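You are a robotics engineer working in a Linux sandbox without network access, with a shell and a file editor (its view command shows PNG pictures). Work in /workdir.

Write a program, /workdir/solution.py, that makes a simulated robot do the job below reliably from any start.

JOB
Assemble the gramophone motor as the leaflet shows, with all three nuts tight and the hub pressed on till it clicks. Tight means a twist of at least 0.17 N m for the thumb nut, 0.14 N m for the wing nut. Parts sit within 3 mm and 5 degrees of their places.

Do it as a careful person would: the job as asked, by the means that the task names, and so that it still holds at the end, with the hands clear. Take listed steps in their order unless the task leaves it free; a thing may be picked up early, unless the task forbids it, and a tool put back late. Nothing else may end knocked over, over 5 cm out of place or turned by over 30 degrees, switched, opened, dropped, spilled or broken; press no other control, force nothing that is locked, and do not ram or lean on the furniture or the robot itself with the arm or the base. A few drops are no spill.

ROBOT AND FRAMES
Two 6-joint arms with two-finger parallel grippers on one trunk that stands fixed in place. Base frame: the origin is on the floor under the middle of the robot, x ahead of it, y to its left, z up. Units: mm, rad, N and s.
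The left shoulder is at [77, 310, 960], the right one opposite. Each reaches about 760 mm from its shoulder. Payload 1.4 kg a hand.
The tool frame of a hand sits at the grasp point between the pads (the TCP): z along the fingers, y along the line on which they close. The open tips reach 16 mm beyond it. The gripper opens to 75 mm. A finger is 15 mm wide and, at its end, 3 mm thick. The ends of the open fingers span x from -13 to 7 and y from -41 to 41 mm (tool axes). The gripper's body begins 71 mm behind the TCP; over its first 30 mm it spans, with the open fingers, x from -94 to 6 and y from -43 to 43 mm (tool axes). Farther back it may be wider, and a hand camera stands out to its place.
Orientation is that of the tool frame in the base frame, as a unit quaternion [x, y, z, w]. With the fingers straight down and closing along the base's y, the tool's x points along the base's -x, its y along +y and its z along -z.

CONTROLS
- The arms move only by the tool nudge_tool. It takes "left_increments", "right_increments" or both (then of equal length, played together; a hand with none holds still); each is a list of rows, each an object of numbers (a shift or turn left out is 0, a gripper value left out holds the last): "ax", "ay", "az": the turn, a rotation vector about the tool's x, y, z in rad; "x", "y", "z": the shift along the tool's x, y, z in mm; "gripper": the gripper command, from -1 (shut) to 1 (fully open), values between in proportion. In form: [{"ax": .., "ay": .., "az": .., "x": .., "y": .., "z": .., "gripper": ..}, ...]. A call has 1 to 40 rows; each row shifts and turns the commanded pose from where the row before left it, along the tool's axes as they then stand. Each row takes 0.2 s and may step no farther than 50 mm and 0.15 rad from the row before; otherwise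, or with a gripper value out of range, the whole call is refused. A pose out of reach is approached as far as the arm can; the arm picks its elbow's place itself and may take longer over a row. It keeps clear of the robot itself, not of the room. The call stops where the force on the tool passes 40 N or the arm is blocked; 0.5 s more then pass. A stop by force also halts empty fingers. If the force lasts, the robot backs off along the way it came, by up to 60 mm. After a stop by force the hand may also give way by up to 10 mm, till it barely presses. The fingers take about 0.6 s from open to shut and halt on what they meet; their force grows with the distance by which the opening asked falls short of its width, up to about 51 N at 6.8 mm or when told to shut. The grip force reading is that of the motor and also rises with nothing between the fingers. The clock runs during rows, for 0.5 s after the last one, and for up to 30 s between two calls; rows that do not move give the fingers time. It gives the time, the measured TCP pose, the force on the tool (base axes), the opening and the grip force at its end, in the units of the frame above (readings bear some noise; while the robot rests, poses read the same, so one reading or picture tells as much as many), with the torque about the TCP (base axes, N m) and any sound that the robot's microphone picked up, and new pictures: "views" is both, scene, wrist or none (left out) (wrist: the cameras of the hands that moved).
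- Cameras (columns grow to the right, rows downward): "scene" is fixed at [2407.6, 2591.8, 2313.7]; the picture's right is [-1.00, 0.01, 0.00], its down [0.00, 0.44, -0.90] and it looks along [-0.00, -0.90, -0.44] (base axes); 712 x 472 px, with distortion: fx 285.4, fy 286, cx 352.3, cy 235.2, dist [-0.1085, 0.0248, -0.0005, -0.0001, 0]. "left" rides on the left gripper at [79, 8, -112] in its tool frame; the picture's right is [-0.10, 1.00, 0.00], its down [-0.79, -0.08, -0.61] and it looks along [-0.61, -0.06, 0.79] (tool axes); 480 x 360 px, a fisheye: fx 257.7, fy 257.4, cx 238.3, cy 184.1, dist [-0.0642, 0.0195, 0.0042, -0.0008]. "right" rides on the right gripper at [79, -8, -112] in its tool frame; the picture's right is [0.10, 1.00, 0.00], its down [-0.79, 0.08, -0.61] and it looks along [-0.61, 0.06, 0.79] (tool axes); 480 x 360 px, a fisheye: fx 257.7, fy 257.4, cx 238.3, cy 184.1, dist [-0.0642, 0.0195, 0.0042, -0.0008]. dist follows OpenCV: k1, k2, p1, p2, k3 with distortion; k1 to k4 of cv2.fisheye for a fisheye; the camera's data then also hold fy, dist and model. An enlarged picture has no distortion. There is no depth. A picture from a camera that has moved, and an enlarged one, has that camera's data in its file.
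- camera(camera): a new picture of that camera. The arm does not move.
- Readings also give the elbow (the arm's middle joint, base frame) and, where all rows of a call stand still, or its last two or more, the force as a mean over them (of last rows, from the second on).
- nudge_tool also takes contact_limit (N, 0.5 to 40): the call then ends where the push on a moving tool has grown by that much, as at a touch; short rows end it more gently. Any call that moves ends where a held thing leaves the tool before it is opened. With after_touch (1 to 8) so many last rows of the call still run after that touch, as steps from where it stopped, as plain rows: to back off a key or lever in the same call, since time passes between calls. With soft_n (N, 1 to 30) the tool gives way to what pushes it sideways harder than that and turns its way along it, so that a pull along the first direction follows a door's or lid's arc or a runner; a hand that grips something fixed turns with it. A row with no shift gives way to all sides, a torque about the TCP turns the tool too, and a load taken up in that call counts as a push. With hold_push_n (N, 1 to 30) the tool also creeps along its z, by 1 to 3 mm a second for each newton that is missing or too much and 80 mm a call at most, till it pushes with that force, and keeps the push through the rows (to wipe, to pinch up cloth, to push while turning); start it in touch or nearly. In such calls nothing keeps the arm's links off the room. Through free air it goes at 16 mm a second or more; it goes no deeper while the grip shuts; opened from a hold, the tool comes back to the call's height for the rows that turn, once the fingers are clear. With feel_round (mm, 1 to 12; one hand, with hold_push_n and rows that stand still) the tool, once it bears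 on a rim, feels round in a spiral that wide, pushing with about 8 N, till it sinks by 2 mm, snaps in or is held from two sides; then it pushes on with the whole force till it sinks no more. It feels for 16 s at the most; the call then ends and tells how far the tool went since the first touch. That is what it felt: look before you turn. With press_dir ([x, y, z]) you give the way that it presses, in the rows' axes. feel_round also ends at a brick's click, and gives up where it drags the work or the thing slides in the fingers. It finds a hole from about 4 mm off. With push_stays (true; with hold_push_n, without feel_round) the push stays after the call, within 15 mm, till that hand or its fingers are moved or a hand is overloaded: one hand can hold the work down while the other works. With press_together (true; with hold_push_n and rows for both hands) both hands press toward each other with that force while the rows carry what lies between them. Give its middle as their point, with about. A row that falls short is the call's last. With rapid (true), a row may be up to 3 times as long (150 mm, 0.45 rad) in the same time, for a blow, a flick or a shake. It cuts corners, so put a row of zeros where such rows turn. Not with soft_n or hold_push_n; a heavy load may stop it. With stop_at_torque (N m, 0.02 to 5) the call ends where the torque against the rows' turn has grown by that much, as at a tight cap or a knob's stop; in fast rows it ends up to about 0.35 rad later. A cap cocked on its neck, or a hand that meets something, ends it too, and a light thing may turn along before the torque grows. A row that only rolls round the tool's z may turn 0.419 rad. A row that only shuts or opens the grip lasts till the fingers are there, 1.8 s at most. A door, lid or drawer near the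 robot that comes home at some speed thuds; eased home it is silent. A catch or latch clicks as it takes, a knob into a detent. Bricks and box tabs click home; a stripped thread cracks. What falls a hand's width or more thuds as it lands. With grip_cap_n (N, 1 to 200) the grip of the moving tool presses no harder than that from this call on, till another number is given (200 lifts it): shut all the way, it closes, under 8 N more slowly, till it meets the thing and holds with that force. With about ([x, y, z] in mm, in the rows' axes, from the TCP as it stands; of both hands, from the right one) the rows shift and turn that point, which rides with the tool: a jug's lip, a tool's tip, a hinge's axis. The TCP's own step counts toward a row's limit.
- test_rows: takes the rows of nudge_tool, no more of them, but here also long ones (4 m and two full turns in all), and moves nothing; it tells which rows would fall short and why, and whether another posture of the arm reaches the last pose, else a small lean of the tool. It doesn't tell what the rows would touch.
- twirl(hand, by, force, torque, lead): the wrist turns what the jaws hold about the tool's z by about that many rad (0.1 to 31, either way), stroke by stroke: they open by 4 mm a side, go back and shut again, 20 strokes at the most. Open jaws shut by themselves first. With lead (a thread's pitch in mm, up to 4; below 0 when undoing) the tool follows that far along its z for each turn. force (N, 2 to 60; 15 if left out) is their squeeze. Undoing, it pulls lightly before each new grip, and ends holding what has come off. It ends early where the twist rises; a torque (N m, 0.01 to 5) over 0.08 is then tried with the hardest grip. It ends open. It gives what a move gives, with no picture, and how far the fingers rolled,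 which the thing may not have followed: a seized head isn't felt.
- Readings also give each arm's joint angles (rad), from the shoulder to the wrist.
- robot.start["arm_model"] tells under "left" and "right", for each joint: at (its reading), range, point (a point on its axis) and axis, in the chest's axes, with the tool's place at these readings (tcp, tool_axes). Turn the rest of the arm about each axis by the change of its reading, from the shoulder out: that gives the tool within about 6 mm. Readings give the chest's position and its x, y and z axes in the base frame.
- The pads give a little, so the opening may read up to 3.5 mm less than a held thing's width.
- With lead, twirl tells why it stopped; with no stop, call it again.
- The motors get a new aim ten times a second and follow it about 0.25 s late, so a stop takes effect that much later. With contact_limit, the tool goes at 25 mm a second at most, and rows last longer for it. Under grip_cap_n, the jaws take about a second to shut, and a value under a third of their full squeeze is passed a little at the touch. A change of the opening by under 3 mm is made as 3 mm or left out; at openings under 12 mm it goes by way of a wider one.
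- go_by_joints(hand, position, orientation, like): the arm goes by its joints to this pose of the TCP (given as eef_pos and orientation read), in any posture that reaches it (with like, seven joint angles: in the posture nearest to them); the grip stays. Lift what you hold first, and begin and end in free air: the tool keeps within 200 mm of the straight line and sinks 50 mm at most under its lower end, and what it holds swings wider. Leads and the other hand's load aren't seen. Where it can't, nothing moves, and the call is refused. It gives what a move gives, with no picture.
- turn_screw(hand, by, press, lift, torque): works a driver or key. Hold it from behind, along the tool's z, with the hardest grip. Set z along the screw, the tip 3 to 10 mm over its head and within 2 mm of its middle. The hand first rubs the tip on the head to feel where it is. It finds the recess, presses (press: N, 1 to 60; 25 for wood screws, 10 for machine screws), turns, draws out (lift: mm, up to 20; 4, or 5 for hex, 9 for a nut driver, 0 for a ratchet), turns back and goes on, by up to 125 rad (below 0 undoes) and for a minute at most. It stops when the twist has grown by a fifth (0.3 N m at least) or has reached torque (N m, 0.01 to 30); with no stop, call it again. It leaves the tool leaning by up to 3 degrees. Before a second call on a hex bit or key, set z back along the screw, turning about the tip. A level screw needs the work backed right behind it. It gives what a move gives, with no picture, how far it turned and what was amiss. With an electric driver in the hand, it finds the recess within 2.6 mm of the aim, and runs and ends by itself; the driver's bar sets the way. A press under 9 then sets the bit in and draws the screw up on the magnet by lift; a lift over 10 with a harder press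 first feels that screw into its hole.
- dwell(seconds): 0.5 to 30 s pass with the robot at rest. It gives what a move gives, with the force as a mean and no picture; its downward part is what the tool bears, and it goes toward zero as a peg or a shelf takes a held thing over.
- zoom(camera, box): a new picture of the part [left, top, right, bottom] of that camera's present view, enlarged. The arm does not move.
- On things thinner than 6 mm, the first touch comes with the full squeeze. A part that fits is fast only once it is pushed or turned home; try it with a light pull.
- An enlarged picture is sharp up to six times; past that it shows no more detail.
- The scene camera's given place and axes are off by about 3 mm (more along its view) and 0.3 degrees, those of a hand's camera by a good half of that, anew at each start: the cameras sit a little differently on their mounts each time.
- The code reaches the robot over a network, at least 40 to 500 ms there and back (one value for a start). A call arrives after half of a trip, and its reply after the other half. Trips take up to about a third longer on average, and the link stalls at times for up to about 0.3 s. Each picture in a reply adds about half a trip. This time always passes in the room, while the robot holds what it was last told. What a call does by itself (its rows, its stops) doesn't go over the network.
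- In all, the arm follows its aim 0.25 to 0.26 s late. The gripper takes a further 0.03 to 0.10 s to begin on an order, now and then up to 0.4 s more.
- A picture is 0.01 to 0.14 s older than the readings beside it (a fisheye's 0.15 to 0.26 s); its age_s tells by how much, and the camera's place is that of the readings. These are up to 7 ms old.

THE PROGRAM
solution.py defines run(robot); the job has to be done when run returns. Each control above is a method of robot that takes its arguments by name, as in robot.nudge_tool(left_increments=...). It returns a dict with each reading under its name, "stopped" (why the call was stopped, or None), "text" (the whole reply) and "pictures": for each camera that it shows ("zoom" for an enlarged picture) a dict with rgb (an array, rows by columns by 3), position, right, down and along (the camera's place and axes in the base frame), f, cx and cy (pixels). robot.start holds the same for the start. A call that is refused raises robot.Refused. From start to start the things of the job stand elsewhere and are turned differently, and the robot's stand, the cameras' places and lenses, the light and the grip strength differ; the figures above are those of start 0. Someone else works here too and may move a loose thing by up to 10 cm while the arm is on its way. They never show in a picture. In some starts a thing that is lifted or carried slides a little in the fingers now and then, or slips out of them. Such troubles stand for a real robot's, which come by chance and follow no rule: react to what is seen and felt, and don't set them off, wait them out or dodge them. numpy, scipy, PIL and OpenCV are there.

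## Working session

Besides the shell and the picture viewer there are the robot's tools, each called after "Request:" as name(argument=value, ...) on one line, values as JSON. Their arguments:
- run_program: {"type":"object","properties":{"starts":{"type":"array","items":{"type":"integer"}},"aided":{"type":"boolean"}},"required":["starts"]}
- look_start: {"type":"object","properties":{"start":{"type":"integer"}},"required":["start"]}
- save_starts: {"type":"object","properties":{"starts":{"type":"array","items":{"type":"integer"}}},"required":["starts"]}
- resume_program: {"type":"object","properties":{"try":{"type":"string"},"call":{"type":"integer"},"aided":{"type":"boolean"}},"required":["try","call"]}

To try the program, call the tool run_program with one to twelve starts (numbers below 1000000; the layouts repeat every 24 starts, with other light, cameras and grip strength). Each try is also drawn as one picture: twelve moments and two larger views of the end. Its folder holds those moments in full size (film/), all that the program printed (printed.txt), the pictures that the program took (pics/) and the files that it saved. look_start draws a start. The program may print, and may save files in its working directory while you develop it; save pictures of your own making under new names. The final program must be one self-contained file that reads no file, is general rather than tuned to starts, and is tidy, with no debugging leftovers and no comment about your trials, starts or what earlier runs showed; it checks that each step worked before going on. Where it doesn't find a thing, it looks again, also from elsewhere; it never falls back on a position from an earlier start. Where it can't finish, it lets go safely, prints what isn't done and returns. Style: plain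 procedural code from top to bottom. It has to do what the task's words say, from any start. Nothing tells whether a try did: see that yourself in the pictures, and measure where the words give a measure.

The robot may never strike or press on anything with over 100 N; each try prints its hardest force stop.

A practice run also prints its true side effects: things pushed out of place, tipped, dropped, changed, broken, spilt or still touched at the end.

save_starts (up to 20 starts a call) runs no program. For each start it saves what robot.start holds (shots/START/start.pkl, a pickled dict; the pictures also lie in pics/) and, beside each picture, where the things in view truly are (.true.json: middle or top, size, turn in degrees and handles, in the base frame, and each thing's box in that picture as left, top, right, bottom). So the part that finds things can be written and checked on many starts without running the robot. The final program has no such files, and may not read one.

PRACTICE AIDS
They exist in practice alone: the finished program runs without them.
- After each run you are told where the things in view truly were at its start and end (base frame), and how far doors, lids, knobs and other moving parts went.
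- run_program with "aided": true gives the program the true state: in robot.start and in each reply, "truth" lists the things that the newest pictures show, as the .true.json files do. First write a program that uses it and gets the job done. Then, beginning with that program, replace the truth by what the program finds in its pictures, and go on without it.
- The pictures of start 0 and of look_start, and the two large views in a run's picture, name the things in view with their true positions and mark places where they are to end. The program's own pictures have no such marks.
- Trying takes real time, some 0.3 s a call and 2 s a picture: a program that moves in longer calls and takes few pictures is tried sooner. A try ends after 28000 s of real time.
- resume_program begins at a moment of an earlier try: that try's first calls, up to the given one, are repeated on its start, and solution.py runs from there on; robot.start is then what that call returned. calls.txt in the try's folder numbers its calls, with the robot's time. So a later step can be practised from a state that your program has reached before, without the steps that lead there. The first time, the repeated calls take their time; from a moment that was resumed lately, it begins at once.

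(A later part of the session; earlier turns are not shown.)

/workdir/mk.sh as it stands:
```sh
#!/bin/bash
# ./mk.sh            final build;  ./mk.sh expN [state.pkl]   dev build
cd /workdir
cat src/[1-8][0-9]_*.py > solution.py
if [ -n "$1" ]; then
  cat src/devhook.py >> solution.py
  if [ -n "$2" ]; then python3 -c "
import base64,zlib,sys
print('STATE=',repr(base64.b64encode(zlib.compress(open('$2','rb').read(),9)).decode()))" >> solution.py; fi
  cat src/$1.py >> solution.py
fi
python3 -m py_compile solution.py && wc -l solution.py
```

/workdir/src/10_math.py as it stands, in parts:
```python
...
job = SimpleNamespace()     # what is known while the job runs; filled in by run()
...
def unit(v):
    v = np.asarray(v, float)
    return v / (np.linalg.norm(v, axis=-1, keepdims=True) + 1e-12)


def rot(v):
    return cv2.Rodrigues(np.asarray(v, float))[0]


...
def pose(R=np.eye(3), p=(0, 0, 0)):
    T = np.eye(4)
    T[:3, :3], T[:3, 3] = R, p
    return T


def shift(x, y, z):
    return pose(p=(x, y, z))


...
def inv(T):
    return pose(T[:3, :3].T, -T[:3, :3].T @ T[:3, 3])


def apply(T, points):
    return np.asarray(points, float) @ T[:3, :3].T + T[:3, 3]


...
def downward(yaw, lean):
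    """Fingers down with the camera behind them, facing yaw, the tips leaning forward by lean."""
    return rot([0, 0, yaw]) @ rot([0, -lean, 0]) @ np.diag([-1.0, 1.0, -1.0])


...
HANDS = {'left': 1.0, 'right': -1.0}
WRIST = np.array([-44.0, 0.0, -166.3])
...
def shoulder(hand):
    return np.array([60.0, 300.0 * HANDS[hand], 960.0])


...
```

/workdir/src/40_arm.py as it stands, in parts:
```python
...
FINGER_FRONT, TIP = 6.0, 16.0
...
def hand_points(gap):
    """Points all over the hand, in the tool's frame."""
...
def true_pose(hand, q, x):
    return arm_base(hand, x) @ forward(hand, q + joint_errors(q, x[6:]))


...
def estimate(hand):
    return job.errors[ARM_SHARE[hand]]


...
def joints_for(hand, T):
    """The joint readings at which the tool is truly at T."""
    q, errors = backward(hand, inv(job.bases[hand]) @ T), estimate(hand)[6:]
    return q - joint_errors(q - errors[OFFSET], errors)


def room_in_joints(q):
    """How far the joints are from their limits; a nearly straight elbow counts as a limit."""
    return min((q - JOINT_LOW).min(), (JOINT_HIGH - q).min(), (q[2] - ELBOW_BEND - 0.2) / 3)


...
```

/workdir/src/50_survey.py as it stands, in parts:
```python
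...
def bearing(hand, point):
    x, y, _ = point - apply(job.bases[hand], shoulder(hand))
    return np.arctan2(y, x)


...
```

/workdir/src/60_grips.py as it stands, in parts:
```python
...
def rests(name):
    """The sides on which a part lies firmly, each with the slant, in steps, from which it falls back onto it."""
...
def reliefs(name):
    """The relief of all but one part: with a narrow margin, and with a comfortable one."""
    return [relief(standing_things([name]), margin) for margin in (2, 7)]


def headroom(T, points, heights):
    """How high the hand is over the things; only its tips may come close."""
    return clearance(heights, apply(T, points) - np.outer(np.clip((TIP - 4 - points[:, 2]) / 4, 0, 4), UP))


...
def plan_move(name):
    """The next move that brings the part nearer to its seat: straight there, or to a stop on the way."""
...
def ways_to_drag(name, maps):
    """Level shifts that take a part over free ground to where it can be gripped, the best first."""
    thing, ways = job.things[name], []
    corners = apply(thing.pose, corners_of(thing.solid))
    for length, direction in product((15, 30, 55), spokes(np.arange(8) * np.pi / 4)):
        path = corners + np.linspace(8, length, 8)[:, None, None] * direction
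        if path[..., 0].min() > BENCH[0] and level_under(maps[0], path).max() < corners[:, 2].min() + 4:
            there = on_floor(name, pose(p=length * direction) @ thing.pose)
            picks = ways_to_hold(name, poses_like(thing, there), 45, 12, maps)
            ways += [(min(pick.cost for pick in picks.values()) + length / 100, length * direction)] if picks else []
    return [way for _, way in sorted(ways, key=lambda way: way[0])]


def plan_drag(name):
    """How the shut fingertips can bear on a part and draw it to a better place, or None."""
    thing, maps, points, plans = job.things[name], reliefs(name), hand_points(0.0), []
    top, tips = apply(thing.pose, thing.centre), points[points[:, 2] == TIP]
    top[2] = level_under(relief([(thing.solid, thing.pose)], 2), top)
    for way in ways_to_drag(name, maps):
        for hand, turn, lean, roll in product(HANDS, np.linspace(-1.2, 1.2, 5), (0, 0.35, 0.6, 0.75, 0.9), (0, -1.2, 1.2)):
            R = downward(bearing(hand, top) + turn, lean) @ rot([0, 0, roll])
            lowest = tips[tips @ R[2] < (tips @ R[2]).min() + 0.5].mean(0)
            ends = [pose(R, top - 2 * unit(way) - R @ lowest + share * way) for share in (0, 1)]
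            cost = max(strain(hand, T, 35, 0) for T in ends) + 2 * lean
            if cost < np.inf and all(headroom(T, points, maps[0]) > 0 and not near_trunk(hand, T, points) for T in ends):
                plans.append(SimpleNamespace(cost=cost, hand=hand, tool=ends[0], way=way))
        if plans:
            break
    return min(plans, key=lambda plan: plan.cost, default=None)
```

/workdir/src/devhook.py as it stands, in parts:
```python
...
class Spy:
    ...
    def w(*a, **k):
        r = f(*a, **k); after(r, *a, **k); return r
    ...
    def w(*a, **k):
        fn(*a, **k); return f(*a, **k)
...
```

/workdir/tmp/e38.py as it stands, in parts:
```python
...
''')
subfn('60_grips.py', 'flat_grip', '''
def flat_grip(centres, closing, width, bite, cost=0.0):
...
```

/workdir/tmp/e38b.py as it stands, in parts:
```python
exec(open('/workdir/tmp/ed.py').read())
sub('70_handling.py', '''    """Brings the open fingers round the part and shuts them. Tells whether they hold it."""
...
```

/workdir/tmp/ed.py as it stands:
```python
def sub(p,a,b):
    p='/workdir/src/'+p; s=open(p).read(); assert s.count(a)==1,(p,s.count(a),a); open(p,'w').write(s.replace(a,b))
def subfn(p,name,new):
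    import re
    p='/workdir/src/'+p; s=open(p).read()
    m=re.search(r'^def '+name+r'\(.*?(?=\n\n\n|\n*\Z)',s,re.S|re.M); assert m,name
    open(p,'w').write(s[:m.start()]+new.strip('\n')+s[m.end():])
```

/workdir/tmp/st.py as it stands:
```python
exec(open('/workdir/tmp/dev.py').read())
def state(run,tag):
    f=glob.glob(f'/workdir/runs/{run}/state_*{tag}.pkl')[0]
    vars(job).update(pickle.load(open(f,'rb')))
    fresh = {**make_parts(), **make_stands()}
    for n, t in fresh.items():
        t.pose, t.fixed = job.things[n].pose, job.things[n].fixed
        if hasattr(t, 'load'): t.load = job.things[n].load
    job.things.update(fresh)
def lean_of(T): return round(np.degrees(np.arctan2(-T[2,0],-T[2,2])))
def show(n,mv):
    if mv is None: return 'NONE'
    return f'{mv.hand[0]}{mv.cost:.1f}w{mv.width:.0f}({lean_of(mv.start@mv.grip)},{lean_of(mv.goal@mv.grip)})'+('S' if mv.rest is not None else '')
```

```bash
cd /workdir && export OMP_NUM_THREADS=1; python3 - <<'EOF'
exec(open('/workdir/tmp/ed.py').read())
sub('60_grips.py', "product(HANDS, np.linspace(-1.2, 1.2, 5), (0, 0.35, 0.6, 0.75, 0.9), (0, -1.2, 1.2))", "product(HANDS, np.linspace(-1.2, 1.2, 5), (0, 0.35, 0.6, 0.75, 0.9, 1, 1.1), (0, -1.2, 1.2, -1.57, 1.57))")
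EOF
cat > tmp/p38.py <<'EOF'
exec(open('/workdir/tmp/st.py').read())
state('037_start57','pawl')
th=job.things['ratchet']
for p in [(275,302),(280,305),(285,310),(300,290),(320,270),(335,259),(341,260),(350,300)]:
    th.pose=shift(*p,-12)
    t=time.time(); mv=plan_move('ratchet'); d=None if mv else plan_drag('ratchet')
    print(p,show('ratchet',mv), d and (d.hand,d.way,round(d.cost,1),round(np.degrees(np.arccos(-d.tool[2,2]))),joints_for(d.hand,d.tool)), f'{time.time()-t:.0f}s')
EOF
python3 tmp/p38.py
```

```text
(275, 302) l6.6w38(45,45) None 2s
(280, 305) NONE ('left', array([-55.,   0.,   0.]), np.float64(2.4), 52, array([ 0.06,  1.31,  0.83,  0.07,  1.6 , -0.  ])) 2s
(285, 310) NONE ('left', array([-55.,   0.,   0.]), np.float64(2.5), 52, array([-0.03,  1.3 ,  0.96, -0.03,  1.53,  1.14])) 2s
(300, 290) NONE ('left', array([-55.,   0.,   0.]), np.float64(2.7), 52, array([-0.  ,  1.36,  0.88, -0.03,  1.54,  1.52])) 2s
(320, 270) NONE ('left', array([-55.,   0.,   0.]), np.float64(3.1), 57, array([ 0.03,  1.46,  0.76, -0.1 ,  1.53,  1.52])) 2s
(335, 259) NONE None 2s
(341, 260) NONE None 2s
(350, 300) NONE None 2s
```

```bash
cd /workdir && export OMP_NUM_THREADS=1; cat > tmp/p38b.py <<'EOF'
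exec(open('/workdir/tmp/st.py').read())
state('037_start57','pawl')
th=job.things['ratchet']; th.pose=shift(338,259,-12); maps=reliefs('ratchet'); points=hand_points(0.0); tips=points[points[:,2]==TIP]
print([w.round() for w in ways_to_drag('ratchet',maps)])
top=np.array([338,259,-4.]); hand='left'
for roll in (0,1.2,1.57,-1.57,1.9,-1.9):
  for lean in (0.9,1.0,1.1,1.2):
    R=downward(bearing(hand,top),lean)@rot([0,0,roll]); lowest=tips[tips@R[2]<(tips@R[2]).min()+0.5].mean(0)
    T=pose(R,top-R@lowest); w=apply(inv(job.bases[hand])@T,WRIST)-shoulder(hand); q=joints_for(hand,T)
    print(roll,lean,q,round(room_in_joints(q),3),round(room_in_joints(joints_for(hand,shift(0,0,35)@T)),3),'head',headroom(T,points,maps[0]).round(1), 'short',np.linalg.norm(true_pose(hand,q,estimate(hand))[:3,3]-T[:3,3]).round(1))
EOF
python3 tmp/p38b.py
```

```text
[]
0 0.9 [ 0.11  1.6   0.23  0.38  1.59 -0.  ] -0.106 -0.106 head 8.0 short 36.4
0 1.0 [ 0.11  1.63  0.23  0.25  1.6  -0.  ] -0.106 -0.106 head -4.8 short 18.3
0 1.1 [ 0.11  1.67  0.23  0.11  1.6  -0.  ] -0.106 -0.106 head -22.0 short 2.9
0 1.2 [ 0.12  1.53  0.61 -0.23  1.6  -0.  ] 0.058 0.083 head -38.9 short 0.0
1.2 0.9 [ 0.19  1.64  0.23  0.34  1.65 -1.16] -0.106 -0.106 head -152.1 short 21.3
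1.2 1.0 [ 0.19  1.68  0.23  0.2   1.66 -1.16] -0.106 -0.106 head -149.3 short 6.6
1.2 1.1 [ 0.19  1.59  0.51 -0.08  1.67 -1.17] 0.024 0.058 head -145.1 short 0.0
1.2 1.2 [ 0.19  1.55  0.69 -0.32  1.67 -1.17] 0.082 0.113 head -141.4 short 0.0
1.57 0.9 [ 0.19  1.67  0.23  0.32  1.65 -1.53] -0.106 -0.106 head -145.7 short 11.3
1.57 1.0 [ 0.19  1.65  0.37  0.1   1.66 -1.53] -0.023 0.024 head -140.6 short 0.0
1.57 1.1 [ 0.19  1.56  0.64 -0.18  1.66 -1.54] 0.065 0.097 head -138.9 short 0.0
1.57 1.2 [ 0.19  1.57  0.73 -0.38  1.67 -1.54] 0.097 0.131 head -139.0 short 0.0
-1.57 0.9 [0.04 1.67 0.23 0.31 1.54 1.52] -0.106 -0.106 head -0.6 short 11.3
-1.57 1.0 [0.04 1.65 0.37 0.1  1.53 1.53] -0.023 0.025 head 4.1 short 0.0
-1.57 1.1 [ 0.04  1.57  0.64 -0.18  1.53  1.53] 0.065 0.097 head -1.6 short 0.0
-1.57 1.2 [ 0.04  1.57  0.73 -0.38  1.53  1.54] 0.097 0.131 head -10.4 short 0.0
1.9 0.9 [ 0.18  1.69  0.23  0.3   1.64 -1.86] -0.106 -0.106 head -134.2 short 4.3
1.9 1.0 [ 0.18  1.58  0.56 -0.01  1.65 -1.87] 0.039 0.071 head -128.2 short 0.0
1.9 1.1 [ 0.18  1.55  0.7  -0.24  1.65 -1.87] 0.088 0.119 head -127.6 short 0.0
1.9 1.2 [ 0.18  1.58  0.76 -0.42  1.66 -1.88] 0.107 0.143 head -128.2 short 0.0
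-1.9 0.9 [0.05 1.69 0.23 0.29 1.55 1.86] -0.106 -0.106 head -12.1 short 4.3
-1.9 1.0 [ 0.05  1.58  0.56 -0.02  1.54  1.86] 0.039 0.071 head -14.6 short 0.0
-1.9 1.1 [ 0.05  1.56  0.7  -0.24  1.54  1.87] 0.088 0.119 head -24.7 short 0.0
-1.9 1.2 [ 0.05  1.58  0.76 -0.42  1.54  1.87] 0.107 0.143 head -34.5 short 0.0
```

```bash
cd /workdir && export OMP_NUM_THREADS=1; python3 - <<'EOF'
exec(open('/workdir/tmp/ed.py').read())
sub('60_grips.py', "        for hand, turn, lean, roll in product(HANDS, np.linspace(-1.2, 1.2, 5), (0, 0.35, 0.6, 0.75, 0.9, 1, 1.1), (0, -1.2, 1.2, -1.57, 1.57)):",
"        for hand, turn, lean, roll in product(HANDS, np.linspace(-1.2, 1.2, 5), leans, (0, -1.2, 1.2, -1.57, 1.57)):")
sub('60_grips.py', "    for way in ways_to_drag(name, maps):\n", "    leans = 0, 0.35, 0.6, 0.75, 0.85, 0.95, 1, 1.05\n    for way in ways_to_drag(name, maps):\n")
sub('60_grips.py', "top - 2 * unit(way) - R @ lowest", "top - R @ lowest")
sub('60_grips.py', "product((15, 30, 55), spokes", "product((15, 30, 55, 85), spokes")
EOF
python3 tmp/p38.py
cat > tmp/p38c.py <<'EOF'
exec(open('/workdir/tmp/st.py').read())
def seq(name,n=6):
    out=[]; th=job.things[name]
    for i in range(n):
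        t=time.time(); mv=plan_move(name); out.append(show(name,mv)+f'[{time.time()-t:.0f}s]')
        if mv is None or mv.rest is None: break
        th.pose=mv.rest
    return ' '.join(out)
for run in sorted(glob.glob('/workdir/runs/037_start*')):
    run=run.split('/')[-1]
    try: state(run,'right_thumb_nut')
    except Exception as e: print(run,e); continue
    print(run[-2:],'pawl',seq('pawl'),'| wing',seq('wing nut'),flush=True)
print([(np.round(s,2),sl) for s,sl in rests('wing nut')])
EOF
python3 tmp/p38c.py
```

```text
(275, 302) l6.6w38(45,45) None 2s
(280, 305) NONE ('left', array([-85.,   0.,   0.]), np.float64(2.4), 49, array([-0.02,  1.29,  0.94,  0.04,  1.54,  1.14])) 3s
(285, 310) NONE ('left', array([-85.,   0.,   0.]), np.float64(2.4), 49, array([-0.03,  1.32,  0.88,  0.07,  1.54,  1.14])) 3s
(300, 290) NONE ('left', array([-85.,   0.,   0.]), np.float64(2.6), 54, array([-0.  ,  1.35,  0.88, -0.07,  1.53,  1.15])) 3s
(320, 270) NONE ('left', array([-60.1,  60.1,   0. ]), np.float64(3.0), 60, array([ 0.02,  1.45,  0.77, -0.15,  1.53,  1.16])) 2s
(335, 259) NONE ('left', array([-60.1,  60.1,   0. ]), np.float64(3.8), 60, array([ 0.04,  1.55,  0.61, -0.1 ,  1.53,  1.53])) 2s
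(341, 260) NONE None 2s
(350, 300) NONE None 3s
49 pawl l5.3w11(0,0)S[26s] r2.4w11(15,15)[0s] | wing r13.0w12(-1,7)S[16s] l5.4w42(40,-50)[17s]
50 pawl r2.7w11(10,10)[1s] | wing r4.8w42(42,-45)[1s]
51 pawl r5.6w11(10,10)S[31s] l2.5w11(20,20)[0s] | wing l4.7w42(41,-50)[1s]
54 pawl l14.2w26(-9,50)S[29s] l2.1w11(15,15)[0s] | wing l4.5w42(39,-50)[1s]
55 pawl r18.3w26(-10,50)S[22s] r2.6w11(15,15)[0s] | wing r5.9w42(40,-50)[18s]
56 pawl l2.6w11(19,20)[0s] | wing l4.3w42(41,-50)[1s]
57 pawl r2.6w11(20,20)[0s] | wing l4.4w42(44,-45)[1s]
61 pawl r2.3w11(15,15)[0s] | wing l5.2w42(-35,55)[17s]
63 pawl r2.8w11(15,15)[0s] | wing r10.6w42(10,10)S[15s] l5.2w42(40,-50)[15s]
66 pawl l2.0w11(10,10)[0s] | wing l4.8w42(-35,55)[1s]
68 pawl r19.2w26(40,-35)S[25s] r10.8w26(-30,40)S[22s] r2.1w11(15,15)[0s] | wing r4.4w42(-21,50)[1s]
69 pawl r10.9w7(-5,-5)S[21s] l2.3w11(20,20)[0s] | wing r16.3w42(-2,-1)S[16s] r12.3w42(54,-40)S[18s] r1.3w42(20,20)[1s]
[(array([-0.96,  0.29,  0.  ]), 1), (array([ 0.96,  0.29, -0.  ]), 1), (array([-0.83,  0.  ,  0.55]), 1), (array([ 0.,  0., -1.]), 6), (array([0., 0., 1.]), 0)]
```

```bash
cd /workdir && ./mk.sh full && rm -rf old/src_038 && cp -r src old/src_038
```

```text
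2492 solution.py
```

Request:
run_program(starts=[78,79,80,81,93,72,76,77,82,83,84,86], aided=true)

```text
start 78: the program ran to its end; ended at 1194 s after 590 calls; force stops 0; side effects: none; picture: runs/038_start78/film.png
truly, at the start (base frame, mm): spring barrel middle [574.0, 250.0, 768.0], turned -11.0 degrees; second wheel middle [570.0, -170.0, 788.0], turned -90.0 degrees; turntable spindle middle [570.0, -320.0, 805.0], turned -90.0 degrees; governor middle [570.0, -250.0, 789.0], turned -90.0 degrees; speed brake middle [497.0, -310.0, 790.0], turned -90.0 degrees; pillar middle [490.0, -185.0, 791.0], turned -90.0 degrees; pillar middle [490.0, -245.0, 791.0], turned -90.0 degrees; motor bridge middle [475.0, 283.0, 771.0], turned -90.0 degrees; pawl middle [311.0, 13.0, 743.0], turned -77.0 degrees; ratchet wheel middle [689.0, 275.0, 744.0], turned 91.0 degrees; thumb nut middle [367.0, -255.0, 759.0], turned 0.0 degrees; thumb nut middle [313.0, 177.0, 750.0], turned 157.0 degrees; wing nut middle [371.0, 99.0, 760.0], turned -80.0 degrees; turntable hub middle [581.0, 164.0, 768.0], turned -78.0 degrees; bridge rest middle [475.0, 283.0, 757.0], turned -90.0 degrees; peg board middle [530.0, -245.0, 767.0], turned -90.0 degrees
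truly, at the end (base frame, mm): spring barrel middle [465.0, 65.0, 786.0], turned -71.0 degrees; second wheel middle [465.0, 20.0, 798.0], turned -32.0 degrees; turntable spindle middle [464.0, -15.0, 813.0], turned -56.0 degrees; governor middle [464.0, -44.0, 799.0], turned -15.0 degrees; speed brake middle [436.0, -44.0, 798.0], turned -90.0 degrees; pillar middle [465.0, 115.0, 799.0], turned -81.0 degrees; pillar middle [465.0, -85.0, 799.0], turned -172.0 degrees; motor bridge middle [465.0, 15.0, 839.0], turned -90.0 degrees; pawl middle [468.0, 39.0, 843.0], turned -89.0 degrees; ratchet wheel middle [465.0, 65.0, 842.0], turned 42.0 degrees; thumb nut middle [465.0, -85.0, 845.0], turned 18.0 degrees; thumb nut middle [465.0, 115.0, 845.0], turned 68.0 degrees; wing nut middle [465.0, 65.0, 857.0], turned 135.0 degrees; turntable hub middle [463.0, -15.0, 861.0], turned -105.0 degrees; bridge rest middle [475.0, 283.0, 757.0], turned -90.0 degrees; peg board middle [529.0, -245.0, 767.0], turned -90.0 degrees
4282/3779]   ov173 bed_offset left score 0.62/1044 moved [-1.5 -1.   0.7 -0.1 -0.7 -0.2] 
[564 t=1146 r=4285/3781]   ov174 HEIGHT wing nut 0.6 score 0.63 [  0.8  50.4 105.1] head 45 tilt 0 TRUE [  0.  50. 105.] d [-1. -0. -0.] yaw 135.0 tilt 0
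[564 t=1146 r=4285/3781] checkpoint wing nut
[564 t=1146 r=4285/3781] PLAN hub left cost 1.4 leans 20 20 from [117.25 148.89  15.99] to SEAT
[565 t=1151 r=4290/3786]   travel left miss [-2.1  0.3 -3.4 -0.   0.4  0.2] gap 67.9 
[566 t=1151 r=4293/3787]   ov175 identify left ['hub'] [117.25 148.89  15.99] -> True (hub merit 0.62 score 0.62 [117.2 149.9  15.8] head 2 tilt 1 TRUE [116. 149.  16.] d [-1. -1.  0.] yaw -78.0 tilt 0)
[568 t=1155 r=4299/3793]   ov176 refit left hub score 0.69/858 moved [-0.6 -0.5  0.7  0.4  0.8 -0. ] [116.5 149.4  16.6] head -19 tilt 0 TRUE [116. 149.  16.] d [-1. -0. -1.] yaw -78.0 tilt 0
[569 t=1157 r=4301/3795]     steer drop 0.0 miss [-0.4  0.1 -1.1  0.4  0.2  0.3] z 27.1 slack 2.5 Fz -0.8
[571 t=1161 r=4314/3808]   took hub True gap 46.8 grip force 57.7
[572 t=1164 r=4320/3814]   travel left miss [ 0.5 -1.8  0.8 -0.2 -0.4  0.1] gap 46.8 weight 1.4
[573 t=1164 r=4322/3816]   ov177 held hub True score 0.55 moved [-0.6 -0.1 -0.2 -0.   0.2  0. ] gap 46.8 [ -0.4 -29.4 135.1] head -45 tilt 1 TRUE [  0. -29. 134.] d [ 0.  0. -1.] yaw -104.0 tilt 0
[574 t=1164 r=4327/3818]   ov178 bed_offset left score 0.58/998 moved [-1.2  0.2  1.5 -0.4 -0.5 -0.2] 
[575 t=1168 r=4330/3822]     steer drop 0.0 miss [-0.8 -0.   0.5 -0.4 -0.6  0.1] z 142.0 slack -2.2 Fz -0.7
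[576 t=1168 r=4332/3823]   ov179 bed_offset left score 0.58/974 moved [-0.5 -0.2  0.3 -0.  -0.  -0.1] 
[577 t=1169 r=4335/3826]     steer drop 5.9 miss [ 0.  -0.7  7.2 -0.5  0.   0. ] z 134.9 slack -3.5 Fz -1.5
[578 t=1170 r=4337/3828]     steer drop 0.3 miss [-0.5 -0.3  0.2  0.1  0.2 -0. ] z 134.7 slack -3.3 Fz -1.6
[579 t=1172 r=4344/3836]     steer drop 4.9 miss [ 0.9 -1.3  5.8  0.   0.2  0.2] z 128.9 slack 2.5 Fz -1.6
[579 t=1172 r=4344/3836]   touch_down True goal [ -3.98 -28.65 121.77]
[580 t=1174 r=4355/3846]   lowered, height -1.3
[584 t=1180 r=4407/3898] HEARD snap
[584 t=1182 r=4407/3898]   pressed True [-0.2 -0.2 19.5]
[588 t=1188 r=4436/3926]   ov180 bed_offset left score 0.57/1057 moved [-0.6  1.1  1.5 -0.4 -0.6 -0.1] 
[589 t=1188 r=4439/3929]   ov181 HEIGHT hub -2.1 score 0.68 [ -0.4 -30.7 107.9] head -45 tilt 1 TRUE [ -2. -30. 109.] d [-2.  1.  1.] yaw -105.0 tilt 2
[589 t=1188 r=4439/3929] checkpoint hub
The motor is assembled.

start 79: the program ran to its end; ended at 1348 s after 698 calls; force stops 0; side effects: none; picture: runs/038_start79/film.png
truly, at the start (base frame, mm): spring barrel middle [599.0, 173.0, 768.0], turned 8.0 degrees; second wheel middle [570.0, -220.0, 788.0], turned -90.0 degrees; turntable spindle middle [570.0, -370.0, 805.0], turned -90.0 degrees; governor middle [570.0, -300.0, 789.0], turned -90.0 degrees; speed brake middle [497.0, -360.0, 790.0], turned -90.0 degrees; pillar middle [490.0, -235.0, 791.0], turned -90.0 degrees; pillar middle [490.0, -295.0, 791.0], turned -90.0 degrees; motor bridge middle [475.0, 233.0, 771.0], turned -90.0 degrees; pawl middle [316.0, 19.0, 745.0], turned 81.0 degrees; ratchet wheel middle [699.0, 238.0, 744.0], turned 111.0 degrees; thumb nut middle [364.0, 135.0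, 759.0], turned -159.0 degrees; thumb nut middle [409.0, -283.0, 759.0], turned -120.0 degrees; wing nut middle [406.0, 175.0, 760.0], turned -2.0 degrees; turntable hub middle [590.0, 2.0, 768.0], turned 57.0 degrees; bridge rest middle [475.0, 233.0, 757.0], turned -90.0 degrees; motor bed middle [465.0, -35.0, 804.0], turned -90.0 degrees
truly, at the end (base frame, mm): spring barrel middle [465.0, 15.0, 786.0], turned -34.0 degrees; second wheel middle [465.0, -30.0, 798.0], turned -33.0 degrees; turntable spindle middle [465.0, -66.0, 813.0], turned -45.0 degrees; governor middle [465.0, -94.0, 799.0], turned -15.0 degrees; speed brake middle [436.0, -95.0, 798.0], turned -90.0 degrees; pillar middle [465.0, 64.0, 799.0], turned -37.0 degrees; pillar middle [465.0, -136.0, 799.0], turned -128.0 degrees; motor bridge middle [465.0, -35.0, 839.0], turned -90.0 degrees; pawl middle [468.0, -11.0, 843.0], turned -91.0 degrees; ratchet wheel middle [465.0, 14.0, 842.0], turned 59.0 degrees; thumb nut middle [465.0, 65.0, 845.0], turned -166.0 degrees; thumb nut middle [465.0, -135.0, 845.0], turned -121.0 degrees; wing nut middle [465.0, 15.0, 857.0], turned 180.0 degrees; turntable hub middle [464.0, -65.0, 861.0], turned 60.0 degrees; bridge rest middle [475.0, 233.0, 757.0], turned -90.0 degrees; peg board middle [530.0, -295.0, 767.0], turned -90.0 degrees
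ap 46.8 grip force 58.0
[671 t=1311 r=4672/3918]   travel left miss [ 2.4 -2.3  4.3 -0.3 -0.2  0.6] gap 46.8 weight 0.6
[672 t=1311 r=4673/3919]   ov197 held hub True score 0.64 moved [-0.4  0.2 -0.2 -0.  -0.1  0. ] gap 46.8 [ -2.  -28.8 132.2] head -46 tilt 0 TRUE [ -2. -27. 130.] d [-0.  2. -2.] yaw 61.0 tilt 1
[673 t=1311 r=4675/3921]   ov198 bed_offset left score 0.55/1289 moved [-1.2 -0.8  2.  -0.4 -0.3  0. ] 
[674 t=1313 r=4678/3923]     steer drop 0.0 miss [ 0.7 -0.9  0.1 -0.3 -0.5  0.2] z 139.5 slack -4.4 Fz -2.4
[675 t=1313 r=4679/3924]   ov199 bed_offset left score 0.55/1310 moved [-0.2 -0.3 -0.2 -0.   0.  -0. ] 
[676 t=1314 r=4681/3926]     steer drop 6.0 miss [-1.6  1.5  2.4  0.3  0.4  0.2] z 137.4 slack -0.1 Fz -0.3
[677 t=1315 r=4682/3927]     steer drop 4.5 miss [ 0.   1.1  4.3 -0.   0.5 -0.1] z 133.1 slack 0.1 Fz -0.7
[678 t=1316 r=4684/3929]     steer drop 0.3 miss [ 0.7  0.2  0.9  0.1  0.1 -0.1] z 132.2 slack -0.6 Fz -0.5
[679 t=1318 r=4692/3937]     steer drop 5.9 miss [-0.3  1.5  3.4  0.3  0.1  0.1] z 128.9 slack 11.7 Fz 0.8
[680 t=1320 r=4700/3945]     steer drop 0.0 miss [-0.6 -0.9  0.3 -0.3  0.  -0. ] z 128.5 slack 20.8 Fz 3.0
[680 t=1320 r=4700/3945]   touch_down False goal [ -5.83 -27.91 118.33]
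[681 t=1320 r=4702/3946]   ov200 held hub True score 0.66 moved [-0.   0.   0.  -0.   0.1  0. ] gap 46.8 [ -0.6 -33.  122.1] head -45 tilt 1 TRUE [ -1. -32. 122.] d [-0.  1. -0.] yaw 61.0 tilt 0
[682 t=1320 r=4704/3948]   ov201 bed_offset left score 0.53/1271 moved [ 0.   1.4 -1.2  0.1  0.   0.1] 
[684 t=1324 r=4716/3961]     steer drop 3.8 miss [ 0.1  1.8  0.4  0.  -0.1  0.3] z 135.1 slack -1.6 Fz -0.7
[685 t=1325 r=4717/3962]     steer drop 3.5 miss [ 1.   0.5  4.5 -0.1 -0.1  0.3] z 130.6 slack -2.7 Fz -0.3
[686 t=1325 r=4718/3963]     steer drop 0.3 miss [ 0.4 -0.  -0.  -0.2  0.1 -0. ] z 130.6 slack -2.4 Fz -1.3
[687 t=1328 r=4725/3970]     steer drop 5.5 miss [-0.8 -0.7  6.1  0.1  0.4 -0.2] z 124.5 slack 6.8 Fz -1.1
[687 t=1328 r=4725/3970]   touch_down True goal [ -6.04 -26.3  117.09]
[688 t=1329 r=4734/3978]   lowered, height -0.4
[692 t=1335 r=4777/4021] HEARD snap
[692 t=1337 r=4777/4021]   pressed True [ 0.7  0.1 19.1]
[696 t=1343 r=4809/4052]   ov202 bed_offset left score 0.56/1056 moved [-0.9  0.8  0.7 -0.3 -0.2 -0.3] 
[697 t=1343 r=4812/4055]   ov203 HEIGHT hub -1.1 score 0.72 [  0.7 -31.  108.9] head -45 tilt 1 TRUE [ -1. -30. 109.] d [-2.  1.  0.] yaw 60.0 tilt 1
[697 t=1343 r=4812/4055] checkpoint hub
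The motor is assembled.

start 80: the program ran to its end; ended at 1254 s after 687 calls; force stops 0; side effects: none; picture: runs/038_start80/film.png
truly, at the start (base frame, mm): spring barrel middle [570.0, 165.0, 768.0], turned -90.0 degrees; second wheel middle [570.0, -220.0, 788.0], turned -90.0 degrees; turntable spindle middle [570.0, -370.0, 805.0], turned -90.0 degrees; governor middle [570.0, -300.0, 789.0], turned -90.0 degrees; speed brake middle [497.0, -360.0, 790.0], turned -90.0 degrees; pillar middle [490.0, -235.0, 791.0], turned -90.0 degrees; pillar middle [490.0, -295.0, 791.0], turned -90.0 degrees; motor bridge middle [475.0, 233.0, 771.0], turned -90.0 degrees; pawl middle [404.0, 189.0, 757.0], turned -29.0 degrees; ratchet wheel middle [555.0, 300.0, 756.0], turned -121.0 degrees; thumb nut middle [430.0, -353.0, 759.0], turned -115.0 degrees; thumb nut middle [296.0, -253.0, 747.0], turned 25.0 degrees; wing nut middle [339.0, 1.0, 760.0], turned -144.0 degrees; turntable hub middle [620.0, 66.0, 768.0], turned -178.0 degrees; motor bed middle [465.0, -35.0, 804.0], turned -90.0 degrees; repair board middle [475.0, -35.0, 746.0], turned -90.0 degrees
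truly, at the end (base frame, mm): spring barrel middle [465.0, 15.0, 786.0], turned -141.0 degrees; second wheel middle [465.0, -30.0, 798.0], turned -36.0 degrees; turntable spindle middle [465.0, -66.0, 813.0], turned -60.0 degrees; governor middle [465.0, -94.0, 799.0], turned -15.0 degrees; speed brake middle [436.0, -94.0, 798.0], turned -90.0 degrees; pillar middle [465.0, 65.0, 799.0], turned -38.0 degrees; pillar middle [465.0, -136.0, 799.0], turned -173.0 degrees; motor bridge middle [465.0, -35.0, 839.0], turned -90.0 degrees; pawl middle [469.0, -11.0, 843.0], turned -91.0 degrees; ratchet wheel middle [465.0, 15.0, 842.0], turned 168.0 degrees; thumb nut middle [465.0, -135.0, 845.0], turned -78.0 degrees; thumb nut middle [465.0, 65.0, 845.0], turned -155.0 degrees; wing nut middle [465.0, 15.0, 857.0], turned 135.0 degrees; turntable hub middle [464.0, -66.0, 861.0], turned 163.0 degrees; peg board middle [529.0, -295.0, 767.0], turned -90.0 degrees; bridge rest middle [475.0, 233.0, 757.0], turned -90.0 degrees
gap 46.6 weight 1.8
[662 t=1218 r=5065/4553]   ov186 held hub True score 0.61 moved [ 0.3 -0.1  0.3 -0.   0.3  0. ] gap 46.6 [  1.2 -27.3 128.9] head -45 tilt 1 TRUE [  1. -26. 128.] d [-0.  1. -1.] yaw 163.0 tilt 2
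[663 t=1218 r=5068/4554]   ov187 bed_offset left score 0.51/1244 moved [-1.4 -0.4  1.5 -0.1 -0.4 -0. ] 
[664 t=1221 r=5073/4559]     steer drop 0.0 miss [ 0.5  0.5  0.2 -0.3 -0.4  0.1] z 139.0 slack -6.4 Fz -3.2
[665 t=1221 r=5074/4560]   ov188 bed_offset left score 0.50/1256 moved [-0.3 -0.3  0.4 -0.   0.  -0. ] 
[666 t=1222 r=5077/4563]     steer drop 6.0 miss [ 0.5  0.2  4.5 -0.2 -0.   0. ] z 134.8 slack -4.6 Fz -1.0
[667 t=1224 r=5090/4575]     steer drop 8.2 miss [1.4 1.8 5.5 0.4 0.7 0.2] z 129.3 slack 7.4 Fz 0.6
[668 t=1226 r=5101/4587]     steer drop 0.0 miss [ 0.8 -1.6  0.6 -0.2 -0.4 -0.1] z 128.7 slack 15.8 Fz 1.2
[668 t=1226 r=5101/4587]   touch_down False goal [ -6.65 -26.75 118.58]
[669 t=1226 r=5103/4588]   ov189 held hub True score 0.62 moved [ 0.1  0.  -0.1 -0.   0.1  0. ] gap 46.6 [ -3.8 -32.  122.3] head -45 tilt 1 TRUE [ -3. -32. 122.] d [ 1. -0. -0.] yaw 163.0 tilt 1
[670 t=1226 r=5106/4591]   ov190 bed_offset left score 0.47/1273 moved [ 0.1  1.5 -1.1  0.1  0.   0.1] 
[672 t=1230 r=5122/4608]     steer drop 3.6 miss [ 3.7  0.1  0.6  0.1 -0.1  0.3] z 134.9 slack -2.4 Fz -0.7
[673 t=1231 r=5125/4610]     steer drop 3.0 miss [ 3.1  0.2  1.1 -0.1  0.1  0.2] z 133.8 slack -0.4 Fz -1.6
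[674 t=1232 r=5127/4612]     steer drop 1.9 miss [ 0.9 -1.   1.5  0.1 -0.2 -0.1] z 132.3 slack -0.0 Fz -1.2
[675 t=1233 r=5128/4614]     steer drop 0.4 miss [-1.3 -0.5  0.1  0.2  0.1 -0.4] z 132.2 slack 0.4 Fz -1.4
[676 t=1234 r=5130/4615]     steer drop 0.3 miss [-1.5  0.5 -0.9  0.2  0.3  0.1] z 133.1 slack 1.6 Fz -0.3
[677 t=1234 r=5131/4617]     steer drop 1.2 miss [-1.  -0.6  2.3  0.   0.1  0.1] z 130.8 slack 0.4 Fz -1.3
[678 t=1236 r=5145/4630]     steer drop 5.4 miss [ 2.5 -0.  12.5 -0.6 -0.6  0.1] z 118.4 slack 2.5 Fz -0.7
[678 t=1236 r=5145/4630]   touch_down True goal [ -3.97 -25.72 117.41]
[678 t=1236 r=5145/4630]   lowered, height 1.0
[681 t=1241 r=5198/4683] HEARD snap
[681 t=1242 r=5198/4683]   pressed True [ 0.8 -0.6 16.2]
[685 t=1248 r=5228/4712]   ov191 bed_offset left score 0.50/1049 moved [-2.1  0.9  0.1 -0.1 -0.1 -0.1] 
[686 t=1248 r=5231/4714]   ov192 HEIGHT hub 0.1 score 0.69 [  1.5 -31.7 110.1] head -45 tilt 0 TRUE [ -1. -31. 109.] d [-2.  1. -1.] yaw 163.0 tilt 0
[686 t=1248 r=5231/4714] checkpoint hub
The motor is assembled.

start 81: the program ran to its end; ended at 996 s after 572 calls; force stops 0; side effects: none; picture: runs/038_start81/film.png
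truly, at the start (base frame, mm): spring barrel middle [570.0, 165.0, 768.0], turned -90.0 degrees; turntable spindle middle [570.0, -370.0, 805.0], turned -90.0 degrees; governor middle [570.0, -300.0, 789.0], turned -90.0 degrees; speed brake middle [497.0, -360.0, 790.0], turned -90.0 degrees; pillar middle [490.0, -235.0, 791.0], turned -90.0 degrees; pillar middle [490.0, -295.0, 791.0], turned -90.0 degrees; motor bridge middle [475.0, 233.0, 771.0], turned -90.0 degrees; pawl middle [370.0, 135.0, 757.0], turned 3.0 degrees; ratchet wheel middle [745.0, 270.0, 744.0], turned 108.0 degrees; thumb nut middle [395.0, -352.0, 759.0], turned 158.0 degrees; thumb nut middle [314.0, 136.0, 750.0], turned 12.0 degrees; wing nut middle [354.0, -177.0, 760.0], turned -125.0 degrees; turntable hub middle [613.0, 49.0, 768.0], turned -24.0 degrees; motor bed middle [465.0, -35.0, 804.0], turned -90.0 degrees; bridge rest middle [475.0, 233.0, 757.0], turned -90.0 degrees; repair board middle [475.0, -35.0, 746.0], turned -90.0 degrees
truly, at the end (base frame, mm): spring barrel middle [465.0, 15.0, 786.0], turned -138.0 degrees; second wheel middle [465.0, -30.0, 798.0], turned -35.0 degrees; turntable spindle middle [465.0, -66.0, 813.0], turned -44.0 degrees; governor middle [465.0, -94.0, 799.0], turned -15.0 degrees; speed brake middle [436.0, -94.0, 798.0], turned -90.0 degrees; pillar middle [465.0, 64.0, 799.0], turned -17.0 degrees; pillar middle [465.0, -136.0, 799.0], turned -149.0 degrees; motor bridge middle [465.0, -36.0, 839.0], turned -90.0 degrees; pawl middle [469.0, -12.0, 843.0], turned -88.0 degrees; ratchet wheel middle [465.0, 14.0, 842.0], turned 33.0 degrees; thumb nut middle [465.0, -135.0, 845.0], turned -169.0 degrees; thumb nut middle [465.0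, 65.0, 845.0], turned -79.0 degrees; wing nut middle [465.0, 15.0, 857.0], turned 136.0 degrees; turntable hub middle [465.0, -66.0, 861.0], turned -36.0 degrees; peg board middle [529.0, -295.0, 767.0], turned -90.0 degrees; bridge rest middle [475.0, 233.0, 757.0], turned -90.0 degrees
.4 -0.8 -0.5  0.2] gap 46.4 weight 1.8
[545 t=958 r=3855/3358]   ov169 held hub True score 0.62 moved [-0.3  0.2 -0.5  0.1  0.2 -0. ] gap 46.4 [ -0.1 -28.1 132.1] head -45 tilt 1 TRUE [ -1. -27. 130.] d [-1.  1. -2.] yaw -36.0 tilt 1
[546 t=958 r=3858/3359]   ov170 bed_offset left score 0.54/956 moved [-0.9 -0.3  2.4  0.1 -0.3  0.2] 
[547 t=960 r=3861/3363]     steer drop 0.0 miss [-1.6 -0.8 -1.   0.1 -0.4  0.1] z 143.6 slack -3.4 Fz -0.9
[548 t=960 r=3863/3364]   ov171 bed_offset left score 0.54/1283 moved [-0.4 -0.2  0.1  0.1  0.  -0. ] 
[549 t=961 r=3866/3367]     steer drop 6.0 miss [ 0.5 -0.7  5.7 -0.   0.3  0.2] z 138.1 slack -2.8 Fz -0.3
[550 t=962 r=3867/3368]     steer drop 1.9 miss [-0.9  0.  -1.8  0.3  0.4 -0.3] z 139.8 slack 0.9 Fz -0.3
[551 t=963 r=3869/3370]     steer drop 3.6 miss [-0.5  0.4  3.9  0.2  0.2 -0.3] z 136.0 slack 0.6 Fz -2.7
[552 t=965 r=3881/3382]     steer drop 6.2 miss [-0.6  0.1  4.6  0.2  0.6 -0. ] z 131.3 slack 11.7 Fz 2.0
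[553 t=967 r=3894/3395]     steer drop 0.0 miss [ 0.6  0.6  0.5 -0.1 -0.   0.3] z 130.8 slack 20.6 Fz 2.6
[553 t=967 r=3894/3395]   touch_down False goal [ -5.2  -27.98 121.71]
[554 t=967 r=3895/3396]   ov172 held hub True score 0.65 moved [ 0.1 -0.  -0.2  0.1  0.1 -0. ] gap 46.4 [ -1.3 -32.4 122.4] head -45 tilt 1 TRUE [ -1. -32. 122.] d [ 0.  0. -0.] yaw -36.0 tilt 1
[555 t=967 r=3898/3398]   ov173 bed_offset left score 0.52/1258 moved [-0.2  0.9 -1.   0.1  0.1 -0. ] 
[557 t=970 r=3917/3418]     steer drop 2.3 miss [ 1.4 -0.6 -0.1 -0.1  0.3  0.1] z 137.0 slack -4.4 Fz -2.0
[558 t=971 r=3919/3419]     steer drop 2.4 miss [ 0.7 -0.4 -1.   0.2  0.2  0.3] z 138.0 slack -0.9 Fz -1.2
[559 t=972 r=3920/3421]     steer drop 3.5 miss [-0.6  1.7 -0.1  0.5  0.6  0.2] z 138.1 slack 2.8 Fz -1.1
[560 t=973 r=3922/3423]     steer drop 3.6 miss [-0.2  0.1  5.9  0.   0.  -0.1] z 132.2 slack 0.3 Fz -1.3
[561 t=975 r=3932/3433]     steer drop 4.2 miss [ 0.6 -0.6  6.9 -0.3 -0.1 -0.1] z 125.3 slack 7.1 Fz 0.2
[561 t=975 r=3932/3433]   touch_down True goal [ -4.17 -27.54 120.01]
[562 t=977 r=3946/3446]   lowered, height 0.1
[566 t=983 r=4001/3502] HEARD snap
[566 t=984 r=4001/3502]   pressed True [ 2.  -2.2 19.6]
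[570 t=991 r=4038/3537]   ov174 bed_offset left score 0.54/1006 moved [-0.   1.5  1.8 -0.  -0.5  0.3] 
[571 t=991 r=4041/3539]   ov175 HEIGHT hub -1.8 score 0.70 [  1.6 -32.2 108.2] head -45 tilt 1 TRUE [  0. -31. 109.] d [-2.  1.  1.] yaw -36.0 tilt 0
[571 t=991 r=4041/3539] checkpoint hub
The motor is assembled.

start 93: the program ran to its end; ended at 1236 s after 632 calls; force stops 1, the hardest at 40 N; side effects: none; picture: runs/038_start93/film.png
truly, at the start (base frame, mm): spring barrel middle [577.0, 148.0, 768.0], turned 17.0 degrees; second wheel middle [570.0, -220.0, 788.0], turned -90.0 degrees; turntable spindle middle [570.0, -370.0, 805.0], turned -90.0 degrees; governor middle [570.0, -300.0, 789.0], turned -90.0 degrees; speed brake middle [497.0, -360.0, 790.0], turned -90.0 degrees; pillar middle [490.0, -235.0, 791.0], turned -90.0 degrees; pillar middle [490.0, -295.0, 791.0], turned -90.0 degrees; motor bridge middle [475.0, 233.0, 771.0], turned -90.0 degrees; pawl middle [310.0, -72.0, 745.0], turned -99.0 degrees; ratchet wheel middle [576.0, 282.0, 756.0], turned 28.0 degrees; thumb nut middle [412.0, -250.0, 759.0], turned 44.0 degrees; thumb nut middle [358.0, -280.0, 759.0], turned 156.0 degrees; wing nut middle [291.0, -177.0, 747.0], turned 82.0 degrees; turntable hub middle [620.0, 32.0, 768.0], turned -77.0 degrees; bridge rest middle [475.0, 233.0, 757.0], turned -90.0 degrees; peg board middle [530.0, -295.0, 767.0], turned -90.0 degrees
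truly, at the end (base frame, mm): spring barrel middle [465.0, 15.0, 786.0], turned -19.0 degrees; second wheel middle [465.0, -30.0, 798.0], turned -32.0 degrees; turntable spindle middle [464.0, -66.0, 813.0], turned -46.0 degrees; governor middle [464.0, -94.0, 799.0], turned -15.0 degrees; speed brake middle [436.0, -94.0, 798.0], turned -90.0 degrees; pillar middle [465.0, 65.0, 799.0], turned -15.0 degrees; pillar middle [465.0, -135.0, 799.0], turned -158.0 degrees; motor bridge middle [465.0, -36.0, 839.0], turned -90.0 degrees; pawl middle [468.0, -12.0, 843.0], turned -89.0 degrees; ratchet wheel middle [465.0, 15.0, 842.0], turned -40.0 degrees; thumb nut middle [465.0, 65.0, 845.0], turned 64.0 degrees; thumb nut middle [465.0, -135.0, 845.0], turned 160.0 degrees; wing nut middle [465.0, 15.0, 857.0], turned 133.0 degrees; turntable hub middle [463.0, -66.0, 861.0], turned -77.0 degrees; peg board middle [530.0, -295.0, 767.0], turned -90.0 degrees; bridge rest middle [475.0, 233.0, 757.0], turned -90.0 degrees
[-0. -1. -1.] yaw 133.0 tilt 0
[604 t=1184 r=4341/3880] checkpoint wing nut
[604 t=1184 r=4342/3880] PLAN hub left cost 2.7 leans 39 40 from [156.97  66.    16.1 ] to SEAT
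[605 t=1190 r=4348/3886]   travel left miss [ 1.   0.9  0.  -0.   0.2 -0. ] gap 67.8 
[606 t=1190 r=4350/3887]   ov178 identify left ['hub'] [156.97  66.    16.1 ] -> True (hub merit 0.62 score 0.62 [156.7  66.4  16.4] head -44 tilt 0 TRUE [155.  67.  16.] d [-2.  1. -0.] yaw -77.0 tilt 0)
[608 t=1194 r=4355/3892]   ov179 refit left hub score 0.68/834 moved [-2.1 -2.2  0.2 -0.1  0.2  0. ] [154.6  64.2  16.6] head -45 tilt 0 TRUE [155.  67.  16.] d [ 0.  3. -1.] yaw -77.0 tilt 0
[609 t=1195 r=4357/3893]     steer drop 0.0 miss [ 0.7 -2.  -0.8  0.1  0.1  0. ] z 25.4 slack 3.3 Fz 1.5
[610 t=1196 r=4357/3894]     steer drop 0.0 miss [-0.4  0.4 -0.7 -0.2 -0.1  0.1] z 25.2 slack 3.9 Fz 0.5
[612 t=1200 r=4371/3907]   took hub True gap 46.8 grip force 53.8
[613 t=1203 r=4376/3913]   travel left miss [ 1.  -3.1  4.  -0.6 -0.7  0.2] gap 46.8 weight 1.5
[614 t=1203 r=4378/3914]   ov180 held hub True score 0.65 moved [-0.4  0.1 -0.1 -0.  -0.   0. ] gap 46.8 [ -1.  -27.5 132.3] head -45 tilt 1 TRUE [  0. -26. 131.] d [ 1.  1. -1.] yaw -77.0 tilt 1
[615 t=1203 r=4381/3916]   ov181 bed_offset left score 0.53/1271 moved [-2.  -0.5  1.9  0.1 -0.4  0.1] 
[616 t=1206 r=4385/3920]     steer drop 0.0 miss [-1.9 -0.4  0.2 -0.1 -0.1  0.3] z 141.2 slack -4.1 Fz -0.2
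[617 t=1206 r=4386/3921]   ov182 bed_offset left score 0.52/1256 moved [-0.1 -0.1  0.   0.1  0.   0. ] 
[618 t=1207 r=4389/3924]     steer drop 6.0 miss [-0.8  0.3  4.9  0.2  0.  -0. ] z 136.0 slack -3.3 Fz -1.3
[619 t=1208 r=4391/3926]     steer drop 1.1 miss [ 0.2 -0.1  2.1  0.1 -0.  -0. ] z 133.9 slack -4.4 Fz -2.2
[620 t=1210 r=4398/3933]     steer drop 5.5 miss [ 1.  -0.8  5.2 -0.2  0.2 -0.1] z 128.7 slack 6.1 Fz -0.3
[621 t=1212 r=4411/3945]     steer drop 0.0 miss [-0.5  0.   3.9 -0.3 -0.2  0. ] z 124.9 slack 12.1 Fz 0.0
[621 t=1212 r=4411/3945]   touch_down True goal [ -5.54 -28.44 120.45]
[622 t=1214 r=4430/3965]   lowered, height -1.2
[626 t=1221 r=4487/4022] HEARD snap
[626 t=1223 r=4487/4022]   pressed True [-1.1 -0.4 20.3]
[630 t=1230 r=4521/4054]   ov183 bed_offset left score 0.50/1067 moved [-0.9  0.7  0.8 -0.2 -0.5  0. ] 
[631 t=1230 r=4524/4057]   ov184 HEIGHT hub -1.2 score 0.70 [ -0.3 -31.4 108.8] head -45 tilt 1 TRUE [ -2. -31. 109.] d [-2.  0.  0.] yaw -77.0 tilt 1
[631 t=1230 r=4524/4057] checkpoint hub
The motor is assembled.

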